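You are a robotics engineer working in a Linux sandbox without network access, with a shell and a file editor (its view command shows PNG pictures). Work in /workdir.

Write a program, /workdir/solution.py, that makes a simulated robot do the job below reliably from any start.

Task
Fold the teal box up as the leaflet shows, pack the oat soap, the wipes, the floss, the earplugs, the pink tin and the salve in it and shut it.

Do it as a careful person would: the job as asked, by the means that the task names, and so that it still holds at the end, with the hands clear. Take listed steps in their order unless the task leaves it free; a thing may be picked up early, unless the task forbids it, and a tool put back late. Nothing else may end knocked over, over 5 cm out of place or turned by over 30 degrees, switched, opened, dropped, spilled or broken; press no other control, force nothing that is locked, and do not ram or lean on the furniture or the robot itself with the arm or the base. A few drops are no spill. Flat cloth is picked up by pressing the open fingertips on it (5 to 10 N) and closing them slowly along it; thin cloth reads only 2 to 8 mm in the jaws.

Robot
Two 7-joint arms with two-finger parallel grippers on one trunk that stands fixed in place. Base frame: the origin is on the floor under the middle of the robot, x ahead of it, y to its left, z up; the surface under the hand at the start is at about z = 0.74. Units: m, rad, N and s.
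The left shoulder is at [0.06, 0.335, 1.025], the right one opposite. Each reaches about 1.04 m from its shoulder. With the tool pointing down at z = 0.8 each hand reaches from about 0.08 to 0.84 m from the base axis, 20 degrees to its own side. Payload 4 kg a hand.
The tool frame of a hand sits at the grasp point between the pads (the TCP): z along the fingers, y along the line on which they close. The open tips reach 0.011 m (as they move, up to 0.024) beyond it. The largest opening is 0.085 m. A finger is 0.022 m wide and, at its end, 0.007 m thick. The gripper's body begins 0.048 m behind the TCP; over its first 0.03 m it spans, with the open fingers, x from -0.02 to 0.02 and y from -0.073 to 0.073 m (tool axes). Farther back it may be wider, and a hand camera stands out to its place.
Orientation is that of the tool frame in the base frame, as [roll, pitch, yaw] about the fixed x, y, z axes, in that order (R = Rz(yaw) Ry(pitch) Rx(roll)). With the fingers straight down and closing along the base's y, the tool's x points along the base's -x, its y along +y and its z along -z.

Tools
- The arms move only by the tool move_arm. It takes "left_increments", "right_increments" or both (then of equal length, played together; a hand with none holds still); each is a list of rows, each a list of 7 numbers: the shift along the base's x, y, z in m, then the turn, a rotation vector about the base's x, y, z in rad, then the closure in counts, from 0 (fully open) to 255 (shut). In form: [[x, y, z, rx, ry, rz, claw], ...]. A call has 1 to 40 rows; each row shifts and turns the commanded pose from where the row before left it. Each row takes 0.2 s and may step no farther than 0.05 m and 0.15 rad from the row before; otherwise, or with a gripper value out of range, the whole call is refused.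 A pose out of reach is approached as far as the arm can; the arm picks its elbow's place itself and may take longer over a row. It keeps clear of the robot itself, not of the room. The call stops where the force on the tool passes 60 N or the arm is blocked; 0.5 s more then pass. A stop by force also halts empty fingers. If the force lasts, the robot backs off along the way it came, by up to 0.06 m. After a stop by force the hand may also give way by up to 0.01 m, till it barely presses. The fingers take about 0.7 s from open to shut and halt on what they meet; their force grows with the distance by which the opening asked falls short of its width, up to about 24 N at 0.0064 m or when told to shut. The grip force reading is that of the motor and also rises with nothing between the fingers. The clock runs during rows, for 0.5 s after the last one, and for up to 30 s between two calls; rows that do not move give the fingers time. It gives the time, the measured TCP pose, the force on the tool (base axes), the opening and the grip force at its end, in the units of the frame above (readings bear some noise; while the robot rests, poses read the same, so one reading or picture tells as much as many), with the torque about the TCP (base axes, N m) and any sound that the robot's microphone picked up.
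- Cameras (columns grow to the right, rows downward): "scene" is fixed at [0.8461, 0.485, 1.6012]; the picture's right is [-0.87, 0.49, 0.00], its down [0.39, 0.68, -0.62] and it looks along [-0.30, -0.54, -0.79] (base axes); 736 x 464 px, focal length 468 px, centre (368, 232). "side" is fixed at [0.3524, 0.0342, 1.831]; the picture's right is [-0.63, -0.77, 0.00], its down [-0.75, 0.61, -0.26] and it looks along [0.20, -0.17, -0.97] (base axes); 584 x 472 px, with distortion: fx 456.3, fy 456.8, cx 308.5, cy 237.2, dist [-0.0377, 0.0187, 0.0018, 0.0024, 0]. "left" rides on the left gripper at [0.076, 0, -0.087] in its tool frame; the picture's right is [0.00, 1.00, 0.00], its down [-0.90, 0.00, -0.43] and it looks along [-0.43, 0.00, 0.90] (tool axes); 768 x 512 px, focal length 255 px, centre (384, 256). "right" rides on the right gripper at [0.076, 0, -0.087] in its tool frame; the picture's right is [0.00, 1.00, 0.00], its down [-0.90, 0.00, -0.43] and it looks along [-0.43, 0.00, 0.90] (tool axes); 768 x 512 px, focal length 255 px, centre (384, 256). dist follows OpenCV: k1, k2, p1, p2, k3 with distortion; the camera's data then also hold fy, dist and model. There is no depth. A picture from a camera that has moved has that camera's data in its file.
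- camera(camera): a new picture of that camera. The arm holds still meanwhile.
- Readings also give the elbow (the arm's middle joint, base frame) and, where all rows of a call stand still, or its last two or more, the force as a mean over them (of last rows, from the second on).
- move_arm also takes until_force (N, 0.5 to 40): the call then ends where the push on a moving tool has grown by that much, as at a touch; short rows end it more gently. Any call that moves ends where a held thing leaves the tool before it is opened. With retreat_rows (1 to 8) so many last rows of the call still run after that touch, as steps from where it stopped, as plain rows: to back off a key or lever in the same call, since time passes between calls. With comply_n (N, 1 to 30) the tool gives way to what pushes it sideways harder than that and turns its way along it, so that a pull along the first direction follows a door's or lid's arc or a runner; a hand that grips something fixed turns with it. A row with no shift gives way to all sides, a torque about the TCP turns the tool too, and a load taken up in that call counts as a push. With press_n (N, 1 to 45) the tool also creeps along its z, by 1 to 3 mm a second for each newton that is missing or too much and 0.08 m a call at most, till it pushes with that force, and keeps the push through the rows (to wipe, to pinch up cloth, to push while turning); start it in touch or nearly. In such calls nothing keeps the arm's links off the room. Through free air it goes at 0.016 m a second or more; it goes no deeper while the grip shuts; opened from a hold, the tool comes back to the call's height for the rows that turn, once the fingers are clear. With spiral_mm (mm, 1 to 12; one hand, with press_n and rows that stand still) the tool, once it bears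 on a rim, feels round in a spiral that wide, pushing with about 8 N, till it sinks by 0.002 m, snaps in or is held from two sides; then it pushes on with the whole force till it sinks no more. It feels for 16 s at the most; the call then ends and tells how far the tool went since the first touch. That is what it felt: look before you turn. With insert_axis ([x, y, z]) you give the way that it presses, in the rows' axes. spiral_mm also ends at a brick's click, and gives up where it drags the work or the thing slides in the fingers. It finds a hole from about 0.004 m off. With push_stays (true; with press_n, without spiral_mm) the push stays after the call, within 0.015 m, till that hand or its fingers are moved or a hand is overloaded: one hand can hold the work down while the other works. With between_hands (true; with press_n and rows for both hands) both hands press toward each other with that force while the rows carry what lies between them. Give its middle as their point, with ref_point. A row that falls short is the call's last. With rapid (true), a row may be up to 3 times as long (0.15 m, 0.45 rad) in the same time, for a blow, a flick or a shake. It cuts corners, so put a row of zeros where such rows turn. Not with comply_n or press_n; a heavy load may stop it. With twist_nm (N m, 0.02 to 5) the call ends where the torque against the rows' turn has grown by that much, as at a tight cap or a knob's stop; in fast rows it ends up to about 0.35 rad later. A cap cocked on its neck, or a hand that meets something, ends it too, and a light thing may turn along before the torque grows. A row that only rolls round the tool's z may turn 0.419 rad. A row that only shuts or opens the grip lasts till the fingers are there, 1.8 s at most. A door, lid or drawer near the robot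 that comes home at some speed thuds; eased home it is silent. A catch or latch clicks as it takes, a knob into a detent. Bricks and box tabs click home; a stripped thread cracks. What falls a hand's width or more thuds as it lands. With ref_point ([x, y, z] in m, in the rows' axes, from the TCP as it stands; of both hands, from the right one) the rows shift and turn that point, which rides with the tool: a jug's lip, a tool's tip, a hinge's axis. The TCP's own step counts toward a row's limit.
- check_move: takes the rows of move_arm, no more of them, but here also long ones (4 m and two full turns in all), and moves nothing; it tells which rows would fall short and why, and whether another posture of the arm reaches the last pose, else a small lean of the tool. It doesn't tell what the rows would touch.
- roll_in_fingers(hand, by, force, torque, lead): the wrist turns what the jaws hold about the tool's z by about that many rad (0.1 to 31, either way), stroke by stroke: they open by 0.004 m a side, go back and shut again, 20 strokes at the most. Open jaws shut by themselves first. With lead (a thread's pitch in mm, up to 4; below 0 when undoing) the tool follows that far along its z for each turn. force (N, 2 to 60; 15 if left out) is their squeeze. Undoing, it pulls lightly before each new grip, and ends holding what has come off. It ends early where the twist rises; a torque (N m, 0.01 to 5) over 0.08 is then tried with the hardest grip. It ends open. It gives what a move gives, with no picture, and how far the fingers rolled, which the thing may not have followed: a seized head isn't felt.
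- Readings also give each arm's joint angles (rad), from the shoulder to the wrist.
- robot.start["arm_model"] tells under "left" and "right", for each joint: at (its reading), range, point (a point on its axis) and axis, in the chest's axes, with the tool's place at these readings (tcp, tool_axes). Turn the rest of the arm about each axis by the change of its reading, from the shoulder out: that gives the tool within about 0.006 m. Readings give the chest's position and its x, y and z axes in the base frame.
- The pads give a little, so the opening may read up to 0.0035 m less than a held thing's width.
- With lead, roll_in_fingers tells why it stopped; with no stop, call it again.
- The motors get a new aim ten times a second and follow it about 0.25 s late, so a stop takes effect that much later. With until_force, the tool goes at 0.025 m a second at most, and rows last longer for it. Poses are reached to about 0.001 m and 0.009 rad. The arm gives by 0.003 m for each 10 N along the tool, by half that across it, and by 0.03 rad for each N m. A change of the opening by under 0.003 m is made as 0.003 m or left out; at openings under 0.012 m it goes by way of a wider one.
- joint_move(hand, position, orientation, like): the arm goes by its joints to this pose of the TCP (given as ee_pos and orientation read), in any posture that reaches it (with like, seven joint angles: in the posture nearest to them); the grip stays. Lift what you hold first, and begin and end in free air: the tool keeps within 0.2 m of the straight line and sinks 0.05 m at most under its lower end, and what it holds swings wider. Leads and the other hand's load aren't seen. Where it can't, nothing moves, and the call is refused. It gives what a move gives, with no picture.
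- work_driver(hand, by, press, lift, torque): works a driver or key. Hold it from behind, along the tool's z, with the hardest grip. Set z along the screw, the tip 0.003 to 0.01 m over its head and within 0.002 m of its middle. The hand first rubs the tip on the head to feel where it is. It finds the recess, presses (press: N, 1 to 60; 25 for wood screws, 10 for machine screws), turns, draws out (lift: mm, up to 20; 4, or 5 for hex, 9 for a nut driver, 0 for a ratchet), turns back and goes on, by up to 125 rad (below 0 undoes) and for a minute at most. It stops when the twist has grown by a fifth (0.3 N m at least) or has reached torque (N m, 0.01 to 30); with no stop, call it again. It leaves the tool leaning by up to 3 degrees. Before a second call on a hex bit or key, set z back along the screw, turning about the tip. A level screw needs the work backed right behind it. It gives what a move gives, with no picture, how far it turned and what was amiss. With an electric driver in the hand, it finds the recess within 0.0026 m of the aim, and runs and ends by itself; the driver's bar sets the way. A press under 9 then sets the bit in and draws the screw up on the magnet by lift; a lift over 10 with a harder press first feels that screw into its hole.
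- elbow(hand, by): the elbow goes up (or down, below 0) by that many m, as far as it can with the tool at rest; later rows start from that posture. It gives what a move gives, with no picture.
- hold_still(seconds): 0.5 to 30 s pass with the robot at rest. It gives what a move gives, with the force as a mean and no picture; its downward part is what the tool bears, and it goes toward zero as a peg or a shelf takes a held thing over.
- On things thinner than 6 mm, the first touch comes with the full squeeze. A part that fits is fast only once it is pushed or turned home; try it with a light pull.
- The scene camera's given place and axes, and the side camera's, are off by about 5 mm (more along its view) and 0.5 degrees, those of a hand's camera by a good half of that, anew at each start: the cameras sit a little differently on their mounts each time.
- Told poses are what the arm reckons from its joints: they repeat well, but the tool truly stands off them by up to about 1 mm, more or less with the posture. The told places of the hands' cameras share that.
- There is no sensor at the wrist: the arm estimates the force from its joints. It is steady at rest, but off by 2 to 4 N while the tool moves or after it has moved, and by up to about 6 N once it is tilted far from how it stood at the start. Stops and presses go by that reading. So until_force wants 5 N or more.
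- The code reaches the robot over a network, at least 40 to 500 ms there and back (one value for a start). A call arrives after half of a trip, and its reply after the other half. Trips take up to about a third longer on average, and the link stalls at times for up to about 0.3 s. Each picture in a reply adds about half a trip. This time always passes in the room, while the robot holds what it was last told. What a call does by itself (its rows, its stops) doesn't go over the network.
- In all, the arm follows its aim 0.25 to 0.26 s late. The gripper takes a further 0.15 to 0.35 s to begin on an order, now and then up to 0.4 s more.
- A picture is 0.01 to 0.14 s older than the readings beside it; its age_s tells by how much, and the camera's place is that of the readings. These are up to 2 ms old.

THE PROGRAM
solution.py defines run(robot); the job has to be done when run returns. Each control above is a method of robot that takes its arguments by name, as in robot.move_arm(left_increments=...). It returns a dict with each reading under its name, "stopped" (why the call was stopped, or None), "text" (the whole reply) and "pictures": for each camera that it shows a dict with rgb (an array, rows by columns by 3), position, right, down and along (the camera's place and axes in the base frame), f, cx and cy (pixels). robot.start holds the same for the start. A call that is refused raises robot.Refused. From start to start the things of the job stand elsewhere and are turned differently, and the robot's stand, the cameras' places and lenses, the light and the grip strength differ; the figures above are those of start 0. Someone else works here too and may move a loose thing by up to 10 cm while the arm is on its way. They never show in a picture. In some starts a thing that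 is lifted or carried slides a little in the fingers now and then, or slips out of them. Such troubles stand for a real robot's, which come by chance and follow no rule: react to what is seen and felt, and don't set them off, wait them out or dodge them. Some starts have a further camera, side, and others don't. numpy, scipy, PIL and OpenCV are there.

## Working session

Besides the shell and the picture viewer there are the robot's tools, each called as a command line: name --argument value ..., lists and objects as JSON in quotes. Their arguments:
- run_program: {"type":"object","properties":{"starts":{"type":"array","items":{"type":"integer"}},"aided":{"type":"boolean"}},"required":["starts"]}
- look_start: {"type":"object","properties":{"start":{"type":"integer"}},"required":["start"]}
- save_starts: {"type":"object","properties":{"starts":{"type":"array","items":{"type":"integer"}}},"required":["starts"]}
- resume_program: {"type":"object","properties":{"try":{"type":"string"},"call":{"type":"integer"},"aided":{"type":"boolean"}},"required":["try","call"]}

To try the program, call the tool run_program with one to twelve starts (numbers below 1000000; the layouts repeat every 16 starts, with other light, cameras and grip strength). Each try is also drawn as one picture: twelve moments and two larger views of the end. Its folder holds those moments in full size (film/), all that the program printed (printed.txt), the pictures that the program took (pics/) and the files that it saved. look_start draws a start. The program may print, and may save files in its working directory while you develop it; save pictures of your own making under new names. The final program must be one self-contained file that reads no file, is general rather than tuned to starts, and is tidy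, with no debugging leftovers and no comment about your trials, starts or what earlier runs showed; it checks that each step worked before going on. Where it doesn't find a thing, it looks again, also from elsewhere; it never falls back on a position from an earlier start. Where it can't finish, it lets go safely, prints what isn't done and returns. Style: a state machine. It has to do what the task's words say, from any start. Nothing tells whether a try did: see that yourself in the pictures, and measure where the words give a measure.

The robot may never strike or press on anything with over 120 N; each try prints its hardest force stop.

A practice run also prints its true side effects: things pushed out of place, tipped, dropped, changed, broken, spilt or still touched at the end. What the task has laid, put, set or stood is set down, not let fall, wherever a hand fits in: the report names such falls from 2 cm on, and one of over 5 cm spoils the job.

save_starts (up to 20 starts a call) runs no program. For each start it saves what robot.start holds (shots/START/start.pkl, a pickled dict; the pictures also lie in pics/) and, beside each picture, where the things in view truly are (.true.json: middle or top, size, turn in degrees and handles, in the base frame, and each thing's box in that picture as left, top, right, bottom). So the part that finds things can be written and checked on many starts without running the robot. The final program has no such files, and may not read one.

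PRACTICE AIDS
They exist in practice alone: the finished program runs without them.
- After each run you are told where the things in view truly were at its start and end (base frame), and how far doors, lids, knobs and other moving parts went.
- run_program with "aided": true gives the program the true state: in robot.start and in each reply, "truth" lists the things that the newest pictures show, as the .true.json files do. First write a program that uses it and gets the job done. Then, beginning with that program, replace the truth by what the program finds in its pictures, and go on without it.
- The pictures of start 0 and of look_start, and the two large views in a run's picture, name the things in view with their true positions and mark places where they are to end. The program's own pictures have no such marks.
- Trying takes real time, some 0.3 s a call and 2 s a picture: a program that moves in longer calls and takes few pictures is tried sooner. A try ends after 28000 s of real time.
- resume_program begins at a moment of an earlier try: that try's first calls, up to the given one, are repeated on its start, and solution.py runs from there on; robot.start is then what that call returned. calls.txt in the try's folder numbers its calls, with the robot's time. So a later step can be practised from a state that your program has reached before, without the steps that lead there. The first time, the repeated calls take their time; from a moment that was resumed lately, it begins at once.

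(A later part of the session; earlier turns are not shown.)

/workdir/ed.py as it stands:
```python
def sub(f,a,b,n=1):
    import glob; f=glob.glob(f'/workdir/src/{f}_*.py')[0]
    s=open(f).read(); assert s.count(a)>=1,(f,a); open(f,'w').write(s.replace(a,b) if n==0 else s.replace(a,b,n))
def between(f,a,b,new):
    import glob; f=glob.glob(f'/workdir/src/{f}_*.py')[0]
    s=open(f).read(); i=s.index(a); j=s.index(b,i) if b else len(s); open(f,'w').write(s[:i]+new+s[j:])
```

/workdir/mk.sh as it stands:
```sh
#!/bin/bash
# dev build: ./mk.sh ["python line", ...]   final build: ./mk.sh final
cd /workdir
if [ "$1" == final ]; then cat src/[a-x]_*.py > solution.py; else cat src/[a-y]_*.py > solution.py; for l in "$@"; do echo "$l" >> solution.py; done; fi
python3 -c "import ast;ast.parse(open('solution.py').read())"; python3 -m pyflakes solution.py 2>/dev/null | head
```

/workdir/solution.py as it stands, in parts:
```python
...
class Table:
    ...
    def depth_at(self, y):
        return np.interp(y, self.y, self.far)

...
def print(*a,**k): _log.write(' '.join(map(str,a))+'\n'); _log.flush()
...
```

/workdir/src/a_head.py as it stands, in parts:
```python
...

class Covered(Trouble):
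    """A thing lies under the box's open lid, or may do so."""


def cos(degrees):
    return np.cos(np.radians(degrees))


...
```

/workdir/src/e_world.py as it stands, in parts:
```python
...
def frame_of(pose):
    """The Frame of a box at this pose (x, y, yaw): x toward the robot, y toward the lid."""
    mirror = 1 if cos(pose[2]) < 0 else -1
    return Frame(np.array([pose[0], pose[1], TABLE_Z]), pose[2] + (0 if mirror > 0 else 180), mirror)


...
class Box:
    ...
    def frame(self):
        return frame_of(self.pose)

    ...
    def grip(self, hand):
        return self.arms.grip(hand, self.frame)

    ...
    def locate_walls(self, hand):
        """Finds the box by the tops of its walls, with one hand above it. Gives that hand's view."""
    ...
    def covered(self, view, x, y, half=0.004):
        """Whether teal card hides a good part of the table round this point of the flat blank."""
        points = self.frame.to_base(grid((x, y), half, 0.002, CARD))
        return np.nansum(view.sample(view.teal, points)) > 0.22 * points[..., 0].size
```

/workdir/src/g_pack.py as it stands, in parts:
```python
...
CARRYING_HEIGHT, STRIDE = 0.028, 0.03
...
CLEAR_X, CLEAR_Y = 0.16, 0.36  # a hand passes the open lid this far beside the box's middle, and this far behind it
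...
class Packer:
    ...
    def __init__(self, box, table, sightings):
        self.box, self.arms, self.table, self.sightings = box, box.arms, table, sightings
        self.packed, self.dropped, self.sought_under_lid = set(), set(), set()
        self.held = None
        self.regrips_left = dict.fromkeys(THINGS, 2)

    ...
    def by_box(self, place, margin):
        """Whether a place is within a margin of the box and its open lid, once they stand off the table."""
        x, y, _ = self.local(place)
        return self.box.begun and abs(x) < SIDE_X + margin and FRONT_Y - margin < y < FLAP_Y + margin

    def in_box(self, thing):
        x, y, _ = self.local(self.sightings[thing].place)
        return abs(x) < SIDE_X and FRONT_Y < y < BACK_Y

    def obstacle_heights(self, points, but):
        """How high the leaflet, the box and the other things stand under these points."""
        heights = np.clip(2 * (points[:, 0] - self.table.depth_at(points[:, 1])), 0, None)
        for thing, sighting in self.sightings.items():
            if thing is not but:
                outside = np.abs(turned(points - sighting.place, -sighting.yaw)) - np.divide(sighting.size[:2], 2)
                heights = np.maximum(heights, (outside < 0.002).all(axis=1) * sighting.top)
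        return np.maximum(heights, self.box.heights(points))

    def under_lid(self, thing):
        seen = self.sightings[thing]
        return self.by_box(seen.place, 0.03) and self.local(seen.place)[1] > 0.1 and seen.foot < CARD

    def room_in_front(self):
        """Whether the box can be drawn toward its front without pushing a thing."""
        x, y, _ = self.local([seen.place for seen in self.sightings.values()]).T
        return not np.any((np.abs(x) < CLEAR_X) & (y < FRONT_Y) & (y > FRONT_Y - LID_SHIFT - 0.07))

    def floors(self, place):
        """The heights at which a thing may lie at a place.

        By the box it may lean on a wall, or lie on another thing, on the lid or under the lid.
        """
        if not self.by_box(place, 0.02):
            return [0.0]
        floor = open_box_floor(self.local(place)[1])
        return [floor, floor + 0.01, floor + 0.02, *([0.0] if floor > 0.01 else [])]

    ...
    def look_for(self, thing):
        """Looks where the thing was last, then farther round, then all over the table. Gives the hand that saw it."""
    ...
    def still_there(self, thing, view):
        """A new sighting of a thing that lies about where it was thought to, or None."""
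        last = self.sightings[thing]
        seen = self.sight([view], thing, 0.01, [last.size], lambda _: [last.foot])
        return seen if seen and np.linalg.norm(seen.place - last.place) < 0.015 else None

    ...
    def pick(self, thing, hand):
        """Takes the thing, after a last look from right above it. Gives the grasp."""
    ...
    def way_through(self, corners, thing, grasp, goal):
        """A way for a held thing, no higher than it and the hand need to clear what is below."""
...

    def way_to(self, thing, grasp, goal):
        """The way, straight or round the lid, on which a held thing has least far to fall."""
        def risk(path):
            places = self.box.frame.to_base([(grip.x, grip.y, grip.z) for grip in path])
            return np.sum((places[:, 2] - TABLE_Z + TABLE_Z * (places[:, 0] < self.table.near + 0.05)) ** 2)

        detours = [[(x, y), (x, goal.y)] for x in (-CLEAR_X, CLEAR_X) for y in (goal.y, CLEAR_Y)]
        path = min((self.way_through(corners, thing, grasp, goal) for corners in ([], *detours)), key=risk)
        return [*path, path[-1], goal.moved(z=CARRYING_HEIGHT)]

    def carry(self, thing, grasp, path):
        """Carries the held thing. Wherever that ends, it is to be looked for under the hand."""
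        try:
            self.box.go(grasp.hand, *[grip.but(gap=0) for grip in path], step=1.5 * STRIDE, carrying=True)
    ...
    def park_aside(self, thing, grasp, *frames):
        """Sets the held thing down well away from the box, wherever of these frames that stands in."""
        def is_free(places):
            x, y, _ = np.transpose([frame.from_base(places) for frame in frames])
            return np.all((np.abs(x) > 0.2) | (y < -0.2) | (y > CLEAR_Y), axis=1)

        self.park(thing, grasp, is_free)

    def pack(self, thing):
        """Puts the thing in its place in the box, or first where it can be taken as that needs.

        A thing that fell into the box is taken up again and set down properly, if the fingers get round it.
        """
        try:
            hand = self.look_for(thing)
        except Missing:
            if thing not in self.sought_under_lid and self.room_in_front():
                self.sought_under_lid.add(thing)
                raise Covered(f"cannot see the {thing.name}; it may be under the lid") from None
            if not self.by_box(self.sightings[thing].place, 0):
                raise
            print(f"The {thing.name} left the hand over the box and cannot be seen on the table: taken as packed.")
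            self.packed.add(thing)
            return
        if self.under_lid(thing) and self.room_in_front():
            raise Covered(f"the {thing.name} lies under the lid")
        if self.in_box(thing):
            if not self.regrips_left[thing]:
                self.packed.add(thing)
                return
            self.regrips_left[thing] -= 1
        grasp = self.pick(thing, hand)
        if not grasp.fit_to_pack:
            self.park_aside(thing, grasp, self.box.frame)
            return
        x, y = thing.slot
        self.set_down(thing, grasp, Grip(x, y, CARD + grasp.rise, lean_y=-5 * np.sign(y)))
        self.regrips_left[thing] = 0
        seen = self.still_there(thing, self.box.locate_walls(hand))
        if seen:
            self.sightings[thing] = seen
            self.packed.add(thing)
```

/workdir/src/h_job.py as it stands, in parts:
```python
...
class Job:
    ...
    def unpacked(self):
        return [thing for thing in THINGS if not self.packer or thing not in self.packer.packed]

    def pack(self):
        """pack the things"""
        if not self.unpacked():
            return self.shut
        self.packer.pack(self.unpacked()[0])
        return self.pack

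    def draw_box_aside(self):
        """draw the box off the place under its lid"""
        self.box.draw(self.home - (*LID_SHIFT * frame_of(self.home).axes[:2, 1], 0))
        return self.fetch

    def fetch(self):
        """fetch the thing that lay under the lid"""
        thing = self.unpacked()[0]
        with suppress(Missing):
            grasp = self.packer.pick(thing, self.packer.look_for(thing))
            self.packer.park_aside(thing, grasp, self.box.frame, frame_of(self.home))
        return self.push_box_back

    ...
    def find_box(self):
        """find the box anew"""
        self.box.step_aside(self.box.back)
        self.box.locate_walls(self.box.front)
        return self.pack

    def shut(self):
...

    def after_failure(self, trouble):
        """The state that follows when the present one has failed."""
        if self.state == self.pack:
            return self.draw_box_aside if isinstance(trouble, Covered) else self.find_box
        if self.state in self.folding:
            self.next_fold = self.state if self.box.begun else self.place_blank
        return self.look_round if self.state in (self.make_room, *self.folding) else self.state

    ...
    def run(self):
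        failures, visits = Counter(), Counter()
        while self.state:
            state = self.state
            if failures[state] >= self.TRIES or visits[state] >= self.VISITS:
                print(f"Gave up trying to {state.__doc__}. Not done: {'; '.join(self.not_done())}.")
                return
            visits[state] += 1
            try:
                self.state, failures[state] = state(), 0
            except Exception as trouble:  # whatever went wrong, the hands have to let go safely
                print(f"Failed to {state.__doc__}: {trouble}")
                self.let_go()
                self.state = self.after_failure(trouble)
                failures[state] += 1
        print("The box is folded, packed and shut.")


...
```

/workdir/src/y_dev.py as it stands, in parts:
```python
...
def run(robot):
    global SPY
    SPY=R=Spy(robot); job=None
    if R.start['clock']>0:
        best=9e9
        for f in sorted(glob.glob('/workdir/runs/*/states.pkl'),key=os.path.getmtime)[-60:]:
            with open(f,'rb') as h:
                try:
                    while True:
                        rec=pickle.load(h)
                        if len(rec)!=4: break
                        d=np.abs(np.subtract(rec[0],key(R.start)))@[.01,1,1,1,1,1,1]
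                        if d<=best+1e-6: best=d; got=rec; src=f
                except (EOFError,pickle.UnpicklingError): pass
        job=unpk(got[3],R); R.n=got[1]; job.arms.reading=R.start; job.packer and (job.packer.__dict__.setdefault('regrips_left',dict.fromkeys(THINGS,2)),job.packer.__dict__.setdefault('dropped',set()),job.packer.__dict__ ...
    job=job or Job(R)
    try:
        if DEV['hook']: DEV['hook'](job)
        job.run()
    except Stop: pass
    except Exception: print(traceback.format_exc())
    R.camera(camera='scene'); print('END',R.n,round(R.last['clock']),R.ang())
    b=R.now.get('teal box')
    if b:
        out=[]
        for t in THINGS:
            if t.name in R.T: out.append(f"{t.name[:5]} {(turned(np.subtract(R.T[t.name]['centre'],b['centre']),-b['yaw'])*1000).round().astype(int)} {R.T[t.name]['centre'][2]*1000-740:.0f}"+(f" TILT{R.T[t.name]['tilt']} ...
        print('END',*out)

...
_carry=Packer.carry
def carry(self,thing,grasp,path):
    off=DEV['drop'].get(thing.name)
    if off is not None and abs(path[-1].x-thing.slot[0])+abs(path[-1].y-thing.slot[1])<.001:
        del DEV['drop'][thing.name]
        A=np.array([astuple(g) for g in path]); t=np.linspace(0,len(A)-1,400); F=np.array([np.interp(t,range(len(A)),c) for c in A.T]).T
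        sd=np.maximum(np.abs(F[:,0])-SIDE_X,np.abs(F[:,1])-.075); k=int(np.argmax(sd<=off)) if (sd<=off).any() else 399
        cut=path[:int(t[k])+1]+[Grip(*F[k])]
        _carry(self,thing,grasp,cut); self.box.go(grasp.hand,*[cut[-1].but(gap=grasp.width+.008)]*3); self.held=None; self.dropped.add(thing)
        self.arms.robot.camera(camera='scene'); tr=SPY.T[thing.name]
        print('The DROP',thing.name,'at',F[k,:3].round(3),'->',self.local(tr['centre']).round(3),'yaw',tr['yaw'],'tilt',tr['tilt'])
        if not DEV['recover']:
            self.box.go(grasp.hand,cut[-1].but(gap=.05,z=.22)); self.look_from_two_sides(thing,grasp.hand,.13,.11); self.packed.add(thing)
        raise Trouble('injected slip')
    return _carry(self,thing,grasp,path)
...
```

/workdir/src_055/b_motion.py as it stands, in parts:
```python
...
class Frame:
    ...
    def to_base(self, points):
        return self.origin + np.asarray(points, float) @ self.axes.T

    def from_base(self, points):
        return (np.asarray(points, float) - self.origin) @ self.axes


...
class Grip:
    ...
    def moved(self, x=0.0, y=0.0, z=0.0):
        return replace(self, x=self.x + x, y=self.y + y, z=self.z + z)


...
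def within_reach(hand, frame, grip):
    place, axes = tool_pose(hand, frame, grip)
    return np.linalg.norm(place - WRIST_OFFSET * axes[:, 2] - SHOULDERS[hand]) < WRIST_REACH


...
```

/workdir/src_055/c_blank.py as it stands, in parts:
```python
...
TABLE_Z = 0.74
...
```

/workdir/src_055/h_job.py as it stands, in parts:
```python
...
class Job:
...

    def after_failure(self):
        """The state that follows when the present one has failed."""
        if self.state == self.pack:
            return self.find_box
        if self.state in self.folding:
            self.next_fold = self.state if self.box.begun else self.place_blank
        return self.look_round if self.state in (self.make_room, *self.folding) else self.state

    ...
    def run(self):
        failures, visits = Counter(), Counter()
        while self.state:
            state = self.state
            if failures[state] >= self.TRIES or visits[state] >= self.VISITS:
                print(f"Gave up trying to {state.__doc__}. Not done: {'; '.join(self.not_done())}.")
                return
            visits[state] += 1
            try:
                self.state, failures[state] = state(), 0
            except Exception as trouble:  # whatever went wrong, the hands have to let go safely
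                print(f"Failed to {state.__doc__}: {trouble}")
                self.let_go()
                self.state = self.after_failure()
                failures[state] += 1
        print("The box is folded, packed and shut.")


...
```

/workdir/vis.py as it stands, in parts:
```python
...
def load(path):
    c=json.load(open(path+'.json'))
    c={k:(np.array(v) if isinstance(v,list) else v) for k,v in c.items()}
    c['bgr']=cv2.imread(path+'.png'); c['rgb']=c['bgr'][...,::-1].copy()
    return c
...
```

```bash
cd /workdir && grep -vE "^  [0-9]+ (lower_lid|tuck_flap)" runs/058_start37/log.txt | cut -c1-190 | sed -E 's/ (bw|fw|lbe|llw|iw)=.*//' 
```

```text
resumed /workdir/runs/057_start37/states.pkl 276 pack 0.0037999999999996374
== pack call 276 t 560 [0.539, 0.096, 0.741] -178.0 t0
  # see pink tin [ 0.634  -0.1342  0.749 ] 0 0.018 f0.000 sc 1.19 err [1. 2. 0.] tilt 0
Failed to pack the things: the pink tin lies under the lid
== draw_box_aside call 285 t 577 [0.539, 0.096, 0.741] -178.0 t0
  287 locate_walls:4 l e[ 0  1 -1] F[1 0 0] g85 [0.539, 0.096, 0.741] -178.0 t0
  # fit 1 z [  0.5392   0.095  181.5387] 1.0 err [-0.2  1. ] -0.5
  289 draw:5 l e[-1  1 -1] F[ 0  0 -1] g35 [0.539, 0.096, 0.741] -178.0 t0
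  290 draw:6 l e[-1  1  0] F[ 0  0 -1] g10 [0.539, 0.094, 0.742] -178.0 t0
  >> JUMP 291 oat soap [0.495 0.116 0.753] [0.488 0.337 0.753] 180.0 180.0 tilt 0 d [0.08 0.74]
  >> JUMP 291 wipes [0.54  0.061 0.752] [0.534 0.282 0.752] -179.0 -179.0 tilt 0 d [0.12 0.69]
  >> JUMP 291 floss [0.488 0.063 0.751] [0.482 0.283 0.752] -179.0 -179.0 tilt 0 d [0.13 0.69]
  >> JUMP 291 earplugs [0.552 0.116 0.753] [0.546 0.336 0.753] -178.0 -178.0 tilt 0 d [0.07 0.74]
  >> JUMP 291 teal box [0.539 0.094 0.742] [0.532 0.315 0.742] -178.0 -178.0 tilt 0 d [0.09 0.72]
  291 draw:10 l e[0 0 0] F[0 0 0] g10 [0.532, 0.315, 0.742] -178.0 t0
  292 draw:11 l e[ 0  0 -1] F[ 0 -1  0] g36 [0.532, 0.315, 0.741] -178.0 t0
  293 locate_walls:4 l e[1 0 0] F[ 0 -1  0] g85 [0.532, 0.315, 0.741] -178.0 t0
  # fit 1 z [  0.5327   0.3147 181.6328] 1.0 err [-0.7  0.3] -0.4
== fetch call 294 t 595 [0.532, 0.315, 0.741] -178.0 t0
  # see pink tin [ 0.633  -0.1352  0.749 ] 0 0.018 f0.000 sc 1.44 err [0. 1. 0.] tilt 0
  # plan pink tin right [ -0.087   0.453   0.006 180.      0.     -0.      0.066] w 0.042 fit True clash 0 0.0s
  300 pick:6 r e[0 0 1] F[ 0 -2  1] g85 [0.532, 0.315, 0.741] -178.0 t0
  # see pink tin [ 0.633  -0.1362  0.749 ] 0 0.018 f0.000 sc 1.38 err [ 0. -0.  0.] tilt 0
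  302 pick:11 r e[ 0 -1 -1] F[1 0 1] g66 [0.532, 0.315, 0.741] -178.0 t0
  304 pick:17 r e[0 0 1] F[1 2 2] g42 [0.532, 0.315, 0.741] -178.0 t0
  # way 0.0s -9,45,3 -9,50,3 -9,56,3
  305 carry:3 r e[0 0 0] F[ 2  0 -1] g42 [0.532, 0.315, 0.741] -178.0 t0
  307 set_down:9 r e[0 0 0] F[1 0 1] g50 [0.532, 0.315, 0.741] -178.0 t0
  308 set_down:11 r e[0 0 0] F[ 1 -1  1] g50 [0.532, 0.315, 0.741] -178.0 t0
== push_box_back call 308 t 617 [0.532, 0.315, 0.741] -178.0 t0
  310 locate_walls:4 l e[ 0 -1 -1] F[ 0 -1  1] g85 [0.532, 0.315, 0.741] -178.0 t0
  # fit 1 z [  0.5325   0.3145 181.6079] 1.0 err [-0.5  0.5] -0.4
  312 draw:5 l e[0 1 0] F[-1  0  0] g35 [0.532, 0.315, 0.741] -178.0 t0
  313 draw:6 l e[-1  0  0] F[-1  0  0] g10 [0.532, 0.314, 0.742] -178.0 t0
  >> JUMP 314 oat soap [0.488 0.336 0.753] [0.495 0.117 0.753] 180.0 180.0 tilt 0 d [0.08 0.53]
  >> JUMP 314 wipes [0.534 0.281 0.752] [0.54  0.062 0.752] -179.0 -179.0 tilt 0 d [0.12 0.49]
  >> JUMP 314 floss [0.482 0.283 0.752] [0.489 0.063 0.752] -179.0 -179.0 tilt 0 d [0.13 0.49]
  >> JUMP 314 earplugs [0.546 0.336 0.753] [0.552 0.116 0.753] -178.0 -178.0 tilt 0 d [0.07 0.54]
  >> JUMP 314 teal box [0.532 0.314 0.742] [0.539 0.095 0.742] -178.0 -179.0 tilt 0 d [0.09 0.52]
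  314 draw:10 l e[-1  0  0] F[ 0 -2  1] g10 [0.539, 0.095, 0.742] -179.0 t0
  315 draw:11 l e[-1  0  0] F[ 0 -2  1] g36 [0.539, 0.095, 0.741] -179.0 t0
  316 locate_walls:4 l e[ 0 -1  0] F[-1 -1  0] g85 [0.539, 0.095, 0.741] -179.0 t0
  # fit 1 z [  0.5395   0.0944 181.459 ] 1.0 err [-0.5  0.6] 0.5
== pack call 317 t 634 [0.539, 0.095, 0.741] -179.0 t0
  # see pink tin [ 0.6342 -0.264   0.749 ] 0 0.018 f0.000 sc 1.45 err [-2.  1.  0.] tilt 0
  # plan pink tin right [ -0.085   0.361   0.006 180.      0.     -0.      0.066] w 0.042 fit True clash 0 0.0s
  323 pick:6 r e[1 1 0] F[ 2 -2  0] g85 [0.539, 0.095, 0.741] -179.0 t0
  # see pink tin [ 0.6342 -0.265   0.749 ] 0 0.018 f0.000 sc 1.36 err [-2.  0.  0.] tilt 0
  325 pick:11 r e[1 0 0] F[3 0 2] g66 [0.539, 0.095, 0.741] -179.0 t0
  327 pick:17 r e[0 0 1] F[ 2 -2  4] g42 [0.539, 0.095, 0.741] -179.0 t0
  # way 0.0s -9,36,3 -14,36,3 -16,32,3 -16,26,3 -16,21,3 -16,15,3 -16,9,3 -16,4,4 -11,3,7 -5,3,7
  >> 328 move_arm right hand out of reach, approached as far as the arm can: row 14 (row 14: joint 4 at its end (1 is at the shoulder); short by 0.028 m and 0.0 rad)
  >> JUMP 329 oat soap [0.495 0.117 0.753] [0.448 0.128 0.753] 180.0 172.0 tilt 0 d [0.33 0.16]
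  >> JUMP 329 wipes [0.54  0.062 0.752] [0.486 0.069 0.752] -179.0 174.0 tilt 0 d [0.38 0.12]
  >> JUMP 329 floss [0.489 0.063 0.751] [0.434 0.076 0.751] -179.0 174.0 tilt 0 d [0.37 0.17]
  >> JUMP 329 earplugs [0.552 0.116 0.753] [0.505 0.121 0.753] -178.0 175.0 tilt 0 d [0.34 0.11]
  >> JUMP 329 teal box [0.539 0.095 0.741] [0.485 0.102 0.741] -179.0 175.0 tilt 0 d [0.36 0.13]
  329 carry:3 r e[1 0 0] F[ 1 -2  0] g42 [0.485, 0.102, 0.741] 175.0 t0
  331 set_down:9 r e[0 0 0] F[1 0 2] g50 [0.485, 0.102, 0.741] 175.0 t0
  332 set_down:11 r e[1 0 1] F[ 0  0 -1] g50 [0.485, 0.102, 0.741] 175.0 t0
  333 locate_walls:4 r e[1 0 0] F[ 1 -2  1] g85 [0.485, 0.102, 0.741] 175.0 t0
  # fit 1 z [  0.5489   0.0957 174.6631] 0.24 err [-64.2   0.3] -0.3
  # fit 1 z [  0.4854   0.1016 174.7169] 0.91 err [-0.4  0.4] -0.3
  335 locate_walls:4 r e[-1  0  0] F[0 0 2] g85 [0.485, 0.102, 0.741] 175.0 t0
  # fit 1 z [  0.485    0.1018 174.778 ] 1.0 err [-0.   0.2] -0.2
  # see pink tin [0.5943 0.0684 0.752 ] 0 0.018 f0.003 sc 1.19 err [-2.  0.  3.] tilt 0
== pack call 336 t 665 [0.485, 0.102, 0.741] 175.0 t0
  # see salve [ 0.59  -0.408  0.749] 0 0.018 f0.000 sc 1.45 err [-1.  1.  0.] tilt 0
  # plan salve right [ -0.151   0.498   0.006 180.     -0.      0.      0.058] w 0.034 fit True clash 0 0.0s
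  342 pick:6 r e[-1  0  0] F[ 2 -1  0] g85 [0.485, 0.102, 0.741] 175.0 t0
  # see salve [ 0.591 -0.409  0.749] 0 0.018 f0.000 sc 1.40 err [ 0. -0.  0.] tilt 0
  344 pick:11 r e[0 0 0] F[2 1 1] g58 [0.485, 0.102, 0.741] 175.0 t0
  346 pick:17 r e[0 0 0] F[ 1 -1 -1] g34 [0.485, 0.102, 0.741] 175.0 t0
  # way 0.1s -15,50,3 -15,44,3 -15,38,3 -15,32,3 -16,26,3 -16,20,3 -16,14,3 -16,8,4 -16,3,4 -15,-2,7 -9,-2,7
  347 carry:3 r e[0 1 0] F[2 0 0] g34 [0.485, 0.102, 0.741] 175.0 t0
  349 set_down:9 r e[0 0 0] F[1 0 0] g42 [0.485, 0.102, 0.741] 175.0 t0
  350 set_down:11 r e[0 0 0] F[ 2 -1  2] g42 [0.485, 0.102, 0.741] 175.0 t0
  351 locate_walls:4 r e[0 0 0] F[ 2 -2  1] g85 [0.485, 0.102, 0.741] 175.0 t0
  # fit 1 z [  0.4848   0.1017 174.7473] 1.0 err [0.2 0.4] -0.3
  # see salve None None
== pack call 352 t 694 [0.485, 0.102, 0.741] 175.0 t0
  # see salve None None
  # see salve [0.5456 0.1136 0.772 ] 0 0.018 f0.023 sc 0.89 err [-0. -3. 20.] tilt 0
== pack call 362 t 712 [0.485, 0.102, 0.741] 175.0 t0
== shut call 362 t 712 [0.485, 0.102, 0.741] 175.0 t0
  364 locate_walls:4 l e[0 1 0] F[0 0 0] g85 [0.485, 0.102, 0.741] 175.0 t0
  # fit 1 z [  0.485    0.1017 174.6745] 1.0 err [-0.   0.3] -0.3
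  # covered 0 0.165 0.0 
  # covered 0 -0.165 0.0 
The box is folded, packed and shut.
END 383 764 [0.484, 0.106, 0.741] 175.0 t0
END oat s [ 39 -23] 13 wipes [-4 34] 12 floss [47 31] 11 earpl [-18 -21] 13 pink  [-115   28] 9 salve [-59 -20] 12
```

```bash
cd /workdir && python3 - <<'E'
from ed import *
between('g','    def way_to(self','    def carry(self','''    def way_to(self, thing, grasp, goal):
        """The way within reach, straight or round the lid, on which a held thing has least far to fall."""
        def risk(path):
            x, _, z = self.box.frame.to_base([(grip.x, grip.y, grip.z) for grip in path]).T
            falls = np.where(x < self.table.near + 0.05, z, z - TABLE_Z)
            return falls @ falls + sum(not within_reach(grasp.hand, self.box.frame, grip) for grip in path)

        detours = [[(x, first), (x, last)] for x in (-CLEAR_X, CLEAR_X) for last in (goal.y, 0.07, 0.11, 0.15)
                   for first in (last, CLEAR_Y)]
        path = min((self.way_through(corners, thing, grasp, goal) for corners in ([], *detours)), key=risk)
        return [*path, path[-1], goal.moved(z=CARRYING_HEIGHT)]

''')
sub('g','''    def obstacle_heights(self''','''    def find_box(self, hand):
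        """Finds the box anew, and with it the packed things. Gives the hand's view."""
        before, view = self.box.frame, self.box.locate_walls(hand)
        for thing in self.packed:
            last, now = self.sightings[thing], self.box.frame
            self.sightings[thing] = replace(last, place=now.to_base(before.from_base(last.place)),
                                            yaw=last.yaw + now.yaw - before.yaw)
        return view

    def obstacle_heights(self''')
sub('g','''        seen = self.still_there(thing, self.box.locate_walls(hand))
        if seen:
''','''        seen = self.still_there(thing, self.find_box(hand))
        if seen and self.in_box(thing):
''')
sub('h','''        self.box.locate_walls(self.box.front)
        return self.pack
''','''        self.packer.find_box(self.box.front)
        return self.pack
''')
E
awk 'length>120' src/[a-h]*.py; ./mk.sh
```

```text
(no output)
```

resume_program --try "runs/057_start37" --call 276 --aided true

```text
start 37: the program ran to its end; ended at 745 s after 94 calls; force stops 0; side effects: none; picture: runs/059_start37/film.png
truly, at the start (base frame, m): teal box middle [0.551, 0.186, 0.741], turned -165.0 degrees; oat soap middle [0.438, 0.423, 0.75], turned 141.0 degrees; teal box inside top [0.552, 0.184, 0.743], turned -165.0 degrees; wipes middle [0.747, 0.287, 0.749], turned -126.0 degrees; floss middle [0.602, 0.544, 0.748], turned 107.0 degrees; earplugs middle [0.473, -0.194, 0.75], turned 179.0 degrees; pink tin middle [0.718, -0.153, 0.749], turned 168.0 degrees; salve middle [0.591, -0.409, 0.749], turned 70.0 degrees; teal box inner wall middle [0.511, 0.343, 0.741], turned to -0.0 degrees (shut 90.0, open 0.0); teal box wall top middle [0.518, 0.315,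 0.741], turned to -0.0 degrees (shut 90.0, open 0.0); teal box front wall middle [0.525, 0.286, 0.741], turned to -0.0 degrees (shut 90.0, open 0.0); teal box left front ear middle [0.64, 0.315, 0.741], turned to -0.0 degrees (shut 90.0, open 0.0); teal box right front ear middle [0.411, 0.256, 0.741], turned to -0.0 degrees (shut 90.0, open 0.0); teal box right lid wing middle [0.499, -0.039, 0.741], turned to 0.0 degrees (shut 90.0, open 0.0); teal box left side middle [0.666, 0.216, 0.741], turned to -0.0 degrees (shut 90.0, open 0.0); teal box right side middle [0.437, 0.156, 0.741], turned to -0.0 degrees (shut 90.0, open 0.0)
truly, at the end (base frame, m): teal box middle [0.539, 0.1, 0.741], turned -178.0 degrees; oat soap middle [0.495, 0.122, 0.753], turned 180.0 degrees; teal box inside top [0.539, 0.099, 0.743], turned -178.0 degrees; wipes middle [0.541, 0.067, 0.752], turned -179.0 degrees; floss middle [0.489, 0.068, 0.751], turned -178.0 degrees; earplugs middle [0.553, 0.122, 0.753], turned -178.0 degrees; teal box wall top middle [0.537, 0.174, 0.795], turned to 87.9 degrees (shut 90.0, open 0.0); teal box front wall middle [0.537, 0.177, 0.768], turned to 89.5 degrees (shut 90.0, open 0.0); teal box inner wall middle [0.537, 0.17, 0.769], turned to 91.3 degrees (shut 90.0, open 0.0); teal box lid flap middle [0.538, 0.165, 0.77], turned to 86.4 degrees (shut 90.0, open 0.0); teal box back wall middle [0.542, 0.023, 0.768], turned to 87.7 degrees (shut 90.0, open 0.0); teal box right back ear middle [0.48, 0.025, 0.767], turned to 89.5 degrees (shut 90.0, open 0.0); teal box lid middle [0.54, 0.093, 0.793], turned to 93.3 degrees (shut 90.0, open 0.0); teal box left back ear middle [0.603, 0.029, 0.767], turned to 89.5 degrees (shut 90.0, open 0.0);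 teal box right lid wing middle [0.452, 0.094, 0.773], turned to 88.4 degrees (shut 90.0, open 0.0); teal box right side middle [0.448, 0.098, 0.768], turned to 91.2 degrees (shut 90.0, open 0.0)
truly, parts that move: teal box inner wall turns from 90 (shut) to 0 (open) degrees: -0 at the start, -0 to 91.3 on the way, 91.3 at the end; teal box wall top turns from 90 (shut) to 0 (open) degrees: -0 at the start, -0 to 92.6 on the way, 87.9 at the end; teal box front wall turns from 90 (shut) to 0 (open) degrees: -0 at the start, -0 to 90.5 on the way, 89.5 at the end; teal box left front ear turns from 90 (shut) to 0 (open) degrees: -0 at the start, -0 to -0 on the way, -0 at the end; teal box right front ear turns from 90 (shut) to 0 (open) degrees: -0 at the start, -0 to 89.6 on the way, 89.6 at the end; teal box right lid wing turns from 90 (shut) to 0 (open) degrees: 0 at the start, 0 to 89.5 on the way, 88.4 at the end; teal box left side turns from 90 (shut) to 0 (open) degrees: -0 at the start, -0 to 91.3 on the way, 91.2 at the end; teal box right side turns from 90 (shut) to 0 (open) degrees: -0 at the start, -0 to 91.3 on the way, 91.2 at the end
```

```bash
cd /workdir && grep -E "^==|way|see |Failed|END|>> [0-9]|carry|The " runs/059_start37/log.txt | cut -c1-190 | sed -E 's/ (bw|fw|lbe|llw|iw)=.*//' 
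```

```text
== pack call 276 t 560 [0.539, 0.096, 0.741] -178.0 t0
  # see pink tin [ 0.634  -0.1342  0.749 ] 0 0.018 f0.000 sc 1.19 err [1. 2. 0.] tilt 0
Failed to pack the things: the pink tin lies under the lid
== draw_box_aside call 285 t 577 [0.539, 0.096, 0.741] -178.0 t0
== fetch call 294 t 595 [0.533, 0.316, 0.741] -178.0 t0
  # see pink tin [ 0.633  -0.1352  0.749 ] 0 0.018 f0.000 sc 1.44 err [0. 1. 0.] tilt 0
  # see pink tin [ 0.632  -0.1362  0.749 ] 0 0.018 f0.000 sc 1.37 err [-1. -0.  0.] tilt 0
  # way 0.2s -9,45,3 -9,51,3 -9,56,3
  305 carry:3 r e[-1  0  1] F[ 3 -1  0] g42 [0.533, 0.316, 0.741] -178.0 t0
== push_box_back call 308 t 616 [0.533, 0.316, 0.741] -178.0 t0
== pack call 317 t 633 [0.54, 0.096, 0.741] -178.0 t0
  # see pink tin [ 0.6356 -0.2633  0.749 ] 0 0.018 f0.000 sc 1.44 err [-0.  2.  0.] tilt 0
  # see pink tin [ 0.6346 -0.2653  0.749 ] 0 0.018 f0.000 sc 1.37 err [-1. -0.  0.] tilt 0
  # way 0.1s -9,36,3 -14,36,3 -16,32,3 -16,26,3 -16,20,3 -15,14,9 -11,10,12 -7,5,10
  328 carry:3 r e[0 0 0] F[1 0 0] g42 [0.54, 0.096, 0.741] -178.0 t0
  # see pink tin [0.5942 0.0695 0.752 ] 0 0.018 f0.003 sc 1.50 err [-1.  0.  0.] tilt 0
== pack call 333 t 662 [0.54, 0.096, 0.741] -178.0 t0
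  # see salve [ 0.59  -0.408  0.749] 0 0.018 f0.000 sc 1.46 err [-1.  1.  0.] tilt 0
  # see salve [ 0.591 -0.409  0.749] 0 0.018 f0.000 sc 1.39 err [ 0. -0.  0.] tilt 0
  # way 0.2s -4,51,3 -7,46,3 -11,42,3 -15,37,3 -16,32,3 -16,26,3 -16,20,3 -16,15,4 -15,9,10 -11,5,10 -8,0,7
  344 carry:3 r e[-1 -1  3] F[2 1 1] g34 [0.54, 0.096, 0.741] -178.0 t0
  # see salve [0.5952 0.1192 0.752 ] 0 0.018 f0.003 sc 1.50 err [-3.  1.  0.] tilt 0
== pack call 349 t 692 [0.54, 0.096, 0.741] -178.0 t0
== shut call 349 t 692 [0.54, 0.096, 0.741] -178.0 t0
The box is folded, packed and shut.
END 370 744 [0.539, 0.1, 0.741] -178.0 t0
END oat s [ 43 -24] 13 wipes [-1 33] 12 floss [51 30] 11 earpl [-15 -21] 13 pink  [-55  37] 12 salve [-60 -21] 12
```

```bash
cd /workdir; python3 - <<'E'
import json,glob
for s in range(16):
    for f in sorted(glob.glob(f'shots/{s}/pics/*.true.json')):
        T=json.load(open(f)); T=T if isinstance(T,list) else T.get('things',T)
        L=[t for t in T if 'leaflet' in t['name']]
        if L: print(s,{k:v for k,v in L[0].items() if k not in('name','box')}); break
E
python3 - <<'E'
import sys; sys.path.insert(0,'/workdir')
import glob,pickle,io,numpy as np
src=open('/workdir/solution.py').read()
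import os; os.chdir('/tmp')
ns={'__name__':'__main__'}; exec(src,ns)
for f in sorted(glob.glob('/workdir/runs/05[07]*/states.pkl')):
    with open(f,'rb') as h:
        try:
            while True:
                rec=pickle.load(h)
                if rec[2]=='pack':
                    job=ns['unpk'](rec[3],None); p=job.box.pose; t=job.table
                    print(f[14:26],p.round(3),'near',round(t.near,3),'depth',t.depth_at(np.array([.08,0,-.1,-.2,-.3])).round(3)); break
        except Exception as e: print(f,e)
E
```

```text
050_start25/ [  0.536   0.09  178.687] near 0.375 depth [0.86  0.845 0.825 0.805 0.81 ]
050_start27/ [  0.529   0.087 178.043] near 0.425 depth [0.785 0.78  0.985 0.985 0.985]
050_start32/ [  0.534   0.073 177.972] near 0.375 depth [0.785 0.785 0.8   0.81  0.82 ]
050_start33/ [ 0.516 -0.079  0.475] near 0.275 depth [0.755 0.745 0.73  0.98  0.98 ]
050_start41/ [  0.539   0.089 176.669] near 0.375 depth [0.86  0.84  0.825 0.805 0.815]
050_start43/ [  0.524   0.088 178.457] near 0.42 depth [0.775 0.775 0.985 0.985 0.985]
057_start34/ [  0.52    0.077 178.126] near 0.325 depth [0.735 0.735 0.74  0.745 0.99 ]
057_start35/ [  0.533   0.083 180.493] near 0.375 depth [0.805 0.795 0.8   0.99  0.99 ]
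057_start37/ [  0.538   0.095 181.489] near 0.375 depth [0.81  0.795 0.98  0.985 0.985]
057_start39/ [  0.536   0.08  179.608] near 0.375 depth [0.825 0.8   0.775 0.98  0.98 ]
057_start45/ [  0.531   0.083 181.268] near 0.425 depth [0.835 0.835 0.825 0.825 0.985]
057_start46/ [  0.514   0.078 181.149] near 0.325 depth [0.975 0.745 0.74  0.765 0.74 ]
```

```bash
cd /workdir && python3 - <<'E'
import json,glob
for s in range(16):
    D={}
    for f in sorted(glob.glob(f'shots/{s}/pics/*.true.json')):
        T=json.load(open(f)); T=T if isinstance(T,list) else T.get('things',T)
        for t in T: D[t['name']]=t
    print(s,*[f"{n[:4]}({D[n]['centre'][0]:.2f},{D[n]['centre'][1]:.2f})" if n in D else n[:4]+'-' for n in ('teal box','oat soap','wipes','floss','earplugs','pink tin','salve')],D['teal box']['yaw'],[n for n in D if not n.startswith('teal') and n not in('oat soap','wipes','floss','earplugs','pink tin','salve')])
E
```

```text
0 teal(0.53,0.05) oat (0.66,0.29) wipe(0.77,0.17) flos(0.53,0.34) earp(0.72,-0.45) pink(0.69,-0.18) salv(0.45,-0.31) 168.0 []
1 teal(0.48,-0.01) oat (0.33,0.40) wipe(0.53,0.46) flos(0.49,0.35) earp(0.53,-0.40) pink(0.57,-0.28) salv(0.38,-0.27) 22.0 []
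2 teal(0.49,-0.00) oat (0.57,0.32) wipe(0.47,0.26) flos(0.58,0.23) earp(0.59,-0.23) pink(0.68,-0.44) salv(0.52,-0.37) 146.0 []
3 teal(0.60,0.13) oat (0.43,0.33) wipe(0.72,0.38) flos(0.64,0.49) earp(0.66,-0.25) pink(0.55,-0.39) salv(0.54,-0.28) -172.0 []
4 teal(0.54,0.04) oat (0.54,0.44) wipe(0.63,0.33) flos(0.73,0.11) earp(0.69,-0.29) pink(0.57,-0.28) salv(0.48,-0.30) 20.0 []
5 teal(0.55,0.19) oat (0.44,0.42) wipe(0.75,0.29) flos(0.60,0.54) earp(0.47,-0.19) pink(0.72,-0.15) salv(0.59,-0.41) -166.0 []
6 teal(0.55,0.10) oat (0.52,0.39) wipe(0.44,0.41) flos(0.67,0.51) earp(0.73,-0.17) pink(0.45,-0.34) salv(0.62,-0.32) -175.0 []
7 teal(0.54,0.00) oat (0.55,0.42) wipe(0.54,0.27) flos(0.60,0.35) earp(0.57,-0.41) pink(0.60,-0.32) salv(0.71,-0.18) 159.0 []
8 teal(0.48,0.20) oat (0.56,0.44) wipe(0.73,0.23) flos(0.65,0.53) earp(0.59,-0.22) pink(0.45,-0.32) salv(0.48,-0.15) 149.0 []
9 teal(0.57,0.12) oat (0.45,0.34) wipe(0.56,0.38) flos(0.75,0.29) earp(0.57,-0.30) pink(0.73,-0.07) salv(0.64,-0.20) 168.0 []
10 teal(0.58,0.05) oat (0.50,0.41) wipe(0.43,0.27) flos(0.62,0.30) earp(0.57,-0.32) pink(0.75,-0.26) salv(0.46,-0.34) -171.0 []
11 teal(0.55,0.14) oat (0.58,0.39) wipe(0.68,0.42) flos(0.49,0.48) earp(0.72,-0.15) pink(0.72,-0.29) salv(0.71,-0.38) 169.0 []
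12 teal(0.64,-0.01) oat (0.47,0.29) wipe(0.65,0.39) flos(0.51,0.18) earp(0.55,-0.38) pink(0.83,-0.14) salv(0.65,-0.38) 173.0 []
13 teal(0.58,0.10) oat (0.48,0.49) wipe(0.79,0.37) flos(0.66,0.41) earp(0.59,-0.31) pink(0.46,-0.23) salv(0.70,-0.25) -177.0 []
14 teal(0.47,-0.01) oat (0.64,0.35) wipe(0.47,0.31) flos(0.61,0.17) earp(0.48,-0.46) pink(0.42,-0.53) salv(0.59,-0.42) -150.0 []
15 teal(0.47,0.05) oat (0.42,0.37) wipe(0.67,0.33) flos(0.52,0.46) earp(0.48,-0.38) pink(0.56,-0.27) salv(0.65,-0.12) 142.0 []
```

```bash
cd /workdir && python3 - <<'E'
from ed import *
between('a','class Covered(','def cos(','')
between('g','    def room_in_front(self','    def floors(self','')
sub('g','''        self.packed, self.dropped, self.sought_under_lid = set(), set(), set()
        self.held = None
''','''        self.packed, self.dropped, self.held = set(), set(), None
        self.covered, self.sought_under_lid = set(), set()
''')
between('g','''        A thing that fell into the box is taken''','        if self.in_box(thing):','''        One that lies under the lid, or may do so, is left there for now. One that fell into the box is taken up again
        and set down properly, if the fingers get round it.
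        """
        try:
            hand = self.look_for(thing)
        except Missing:
            if thing not in self.sought_under_lid:
                self.covered.add(thing)
            elif self.by_box(self.sightings[thing].place, 0):
                print(f"The {thing.name} left the hand over the box and is nowhere on the table: taken as packed.")
                self.packed.add(thing)
            else:
                raise
            return
        if self.under_lid(thing):
            self.covered.add(thing)
            return
''')
sub('g','''    def pack(self, thing):''','''    def fetch(self, thing, home):
        """Looks for a thing while the box stands aside, and takes it away from the box's home frame."""
        with suppress(Missing):
            self.park_aside(thing, self.pick(thing, self.look_for(thing)), self.box.frame, home)
        self.covered.remove(thing)
        self.sought_under_lid.add(thing)

    def pack(self, thing):''')
between('h','''    def pack(self):''','    def draw_box_aside(','''    def pack(self):
        """pack the things"""
        at_hand = [thing for thing in self.unpacked() if thing not in self.packer.covered]
        if not at_hand:
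            return self.draw_box_aside if self.packer.covered else self.shut
        self.packer.pack(at_hand[0])
        return self.pack

''')
between('h','''        thing = self.unpacked()[0]
        with suppress(Missing):''','        return self.push_box_back','''        self.packer.fetch(self.unpacked()[0], frame_of(self.home))
''')
sub('h','''    def after_failure(self, trouble):''','''    def after_failure(self):''')
sub('h','''            return self.draw_box_aside if isinstance(trouble, Covered) else self.find_box
''','''            return self.find_box
''')
sub('h',"self.state = self.after_failure(trouble)","self.state = self.after_failure()")
sub('y',"job.packer.__dict__.setdefault('sought_under_lid',set()),","job.packer.__dict__.setdefault('sought_under_lid',set()),job.packer.__dict__.setdefault('covered',set()),")
E
awk 'length>120' src/[a-h]*.py; ./mk.sh; sed -n '/def fetch/,$p' src/g_pack.py
```

```text
    def fetch(self, thing, home):
        """Looks for a thing while the box stands aside, and takes it away from the box's home frame."""
        with suppress(Missing):
            self.park_aside(thing, self.pick(thing, self.look_for(thing)), self.box.frame, home)
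        self.covered.remove(thing)
        self.sought_under_lid.add(thing)

    def pack(self, thing):
        """Puts the thing in its place in the box, or first where it can be taken as that needs.

        One that lies under the lid, or may do so, is left there for now. One that fell into the box is taken up again
        and set down properly, if the fingers get round it.
        """
        try:
            hand = self.look_for(thing)
        except Missing:
            if thing not in self.sought_under_lid:
                self.covered.add(thing)
            elif self.by_box(self.sightings[thing].place, 0):
                print(f"The {thing.name} left the hand over the box and is nowhere on the table: taken as packed.")
                self.packed.add(thing)
            else:
                raise
            return
        if self.under_lid(thing):
            self.covered.add(thing)
            return
        if self.in_box(thing):
            if not self.regrips_left[thing]:
                self.packed.add(thing)
                return
            self.regrips_left[thing] -= 1
        grasp = self.pick(thing, hand)
        if not grasp.fit_to_pack:
            self.park_aside(thing, grasp, self.box.frame)
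            return
        x, y = thing.slot
        self.set_down(thing, grasp, Grip(x, y, CARD + grasp.rise, lean_y=-5 * np.sign(y)))
        self.regrips_left[thing] = 0
        seen = self.still_there(thing, self.find_box(hand))
        if seen and self.in_box(thing):
            self.sightings[thing] = seen
            self.packed.add(thing)
```

resume_program --try "runs/057_start37" --call 276 --aided true

```text
start 37: the program ran to its end; ended at 740 s after 90 calls; force stops 0; side effects: none; picture: runs/060_start37/film.png
truly, at the start (base frame, m): teal box middle [0.551, 0.186, 0.741], turned -165.0 degrees; oat soap middle [0.438, 0.423, 0.75], turned 141.0 degrees; teal box inside top [0.552, 0.184, 0.743], turned -165.0 degrees; wipes middle [0.747, 0.287, 0.749], turned -126.0 degrees; floss middle [0.602, 0.544, 0.748], turned 107.0 degrees; earplugs middle [0.473, -0.194, 0.75], turned 179.0 degrees; pink tin middle [0.718, -0.153, 0.749], turned 168.0 degrees; salve middle [0.591, -0.409, 0.749], turned 70.0 degrees; teal box inner wall middle [0.511, 0.343, 0.741], turned to -0.0 degrees (shut 90.0, open 0.0); teal box wall top middle [0.518, 0.315, 0.741], turned to -0.0 degrees (shut 90.0, open 0.0); teal box front wall middle [0.525, 0.286, 0.741], turned to -0.0 degrees (shut 90.0, open 0.0); teal box left front ear middle [0.64, 0.315, 0.741], turned to -0.0 degrees (shut 90.0, open 0.0); teal box right front ear middle [0.411, 0.256, 0.741], turned to -0.0 degrees (shut 90.0, open 0.0); teal box right lid wing middle [0.499, -0.039, 0.741], turned to 0.0 degrees (shut 90.0, open 0.0); teal box left side middle [0.666, 0.216, 0.741], turned to -0.0 degrees (shut 90.0, open 0.0); teal box right side middle [0.437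, 0.156, 0.741], turned to -0.0 degrees (shut 90.0, open 0.0)
truly, at the end (base frame, m): teal box middle [0.538, 0.1, 0.741], turned -178.0 degrees; oat soap middle [0.494, 0.122, 0.753], turned -180.0 degrees; teal box inside top [0.538, 0.098, 0.743], turned -178.0 degrees; wipes middle [0.539, 0.067, 0.752], turned -179.0 degrees; floss middle [0.488, 0.068, 0.751], turned -178.0 degrees; earplugs middle [0.551, 0.122, 0.753], turned -178.0 degrees; teal box wall top middle [0.535, 0.173, 0.795], turned to 88.4 degrees (shut 90.0, open 0.0); teal box front wall middle [0.535, 0.176, 0.768], turned to 89.5 degrees (shut 90.0, open 0.0); teal box inner wall middle [0.536, 0.169, 0.769], turned to 91.0 degrees (shut 90.0, open 0.0); teal box lid flap middle [0.536, 0.165, 0.77], turned to 86.2 degrees (shut 90.0, open 0.0); teal box back wall middle [0.54, 0.022, 0.768], turned to 87.7 degrees (shut 90.0, open 0.0); teal box lid middle [0.538, 0.093, 0.793], turned to 93.4 degrees (shut 90.0, open 0.0); teal box right back ear middle [0.479, 0.024, 0.767], turned to 89.5 degrees (shut 90.0, open 0.0); teal box left back ear middle [0.602, 0.028, 0.767], turned to 89.5 degrees (shut 90.0, open 0.0); teal box right lid wing middle [0.45, 0.093, 0.773], turned to 88.5 degrees (shut 90.0, open 0.0); teal box right side middle [0.447, 0.097, 0.768], turned to 91.2 degrees (shut 90.0, open 0.0)
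truly, parts that move: teal box inner wall turns from 90 (shut) to 0 (open) degrees: -0 at the start, -0 to 91 on the way, 91 at the end; teal box wall top turns from 90 (shut) to 0 (open) degrees: -0 at the start, -0 to 92.6 on the way, 88.4 at the end; teal box front wall turns from 90 (shut) to 0 (open) degrees: -0 at the start, -0 to 90.5 on the way, 89.5 at the end; teal box left front ear turns from 90 (shut) to 0 (open) degrees: -0 at the start, -0 to -0 on the way, -0 at the end; teal box right front ear turns from 90 (shut) to 0 (open) degrees: -0 at the start, -0 to 89.6 on the way, 89.6 at the end; teal box right lid wing turns from 90 (shut) to 0 (open) degrees: 0 at the start, 0 to 89.5 on the way, 88.5 at the end; teal box left side turns from 90 (shut) to 0 (open) degrees: -0 at the start, -0 to 91.3 on the way, 91.2 at the end; teal box right side turns from 90 (shut) to 0 (open) degrees: -0 at the start, -0 to 91.3 on the way, 91.2 at the end
```

```bash
cd /workdir && grep -E "^==|Failed|END|>> [0-9]|The " runs/060_start37/log.txt | cut -c1-150 | sed -E 's/ (bw|fw|lbe|llw|iw)=.*//'; cat sm lp
```

```text
== pack call 276 t 560 [0.539, 0.096, 0.741] -178.0 t0
== pack call 281 t 569 [0.539, 0.096, 0.741] -178.0 t0
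== pack call 297 t 600 [0.539, 0.096, 0.741] -178.0 t0
== draw_box_aside call 297 t 600 [0.539, 0.096, 0.741] -178.0 t0
== fetch call 306 t 620 [0.533, 0.315, 0.741] -178.0 t0
== push_box_back call 320 t 643 [0.533, 0.315, 0.741] -178.0 t0
== pack call 329 t 659 [0.538, 0.095, 0.741] -179.0 t0
== pack call 345 t 687 [0.538, 0.095, 0.741] -179.0 t0
== shut call 345 t 687 [0.538, 0.095, 0.741] -179.0 t0
The box is folded, packed and shut.
END 366 739 [0.538, 0.1, 0.741] -178.0 t0
END oat s [ 43 -24] 13 wipes [ 0 33] 12 floss [51 30] 11 earpl [-14 -22] 13 pink  [-56  29] 12 salve [-59 -28] 12
#!/bin/bash
# ./sm [NNN]: short summary of each run of a batch
cd /workdir; ./ll $1 | python3 -c "
import sys,re
L=sys.stdin.read().split('\n'); st=''
for i,l in enumerate(L):
    if l.startswith('####'): print(l)
    elif l.startswith('=='): st=l.split()[1]+'@'+l.split()[3]
    elif l.startswith(('Failed','Gave up','The ','TROUBLE','Trace','The box','END')) or 'Error' in l or (l.startswith(' >>') and 'heard: click, click' not in l): print(' ',st if not l.startswith('END') else '',re.sub('^Failed to [^:]*:','!',l).replace('approached as far as the arm can','').replace('(1 is at the shoulder)','').replace('move_arm ','')[:150])
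"
#!/bin/bash
cd /workdir; ./ll $1 | grep -E '^####|DROP|Trace|Error|# plan|^Failed|^Gave|^The|^END|stopped|# see|JUMP.*teal' | awk '/# see/{k=$3$4; if(k==p && !/None/ )next; p=k} !/# see/{p=""} {print}' | sed 's/^Failed to [^:]*:/!/; s/; the commanded.*//; s/the force on the tool changed.*/FORCE/' | cut -c1-135
```

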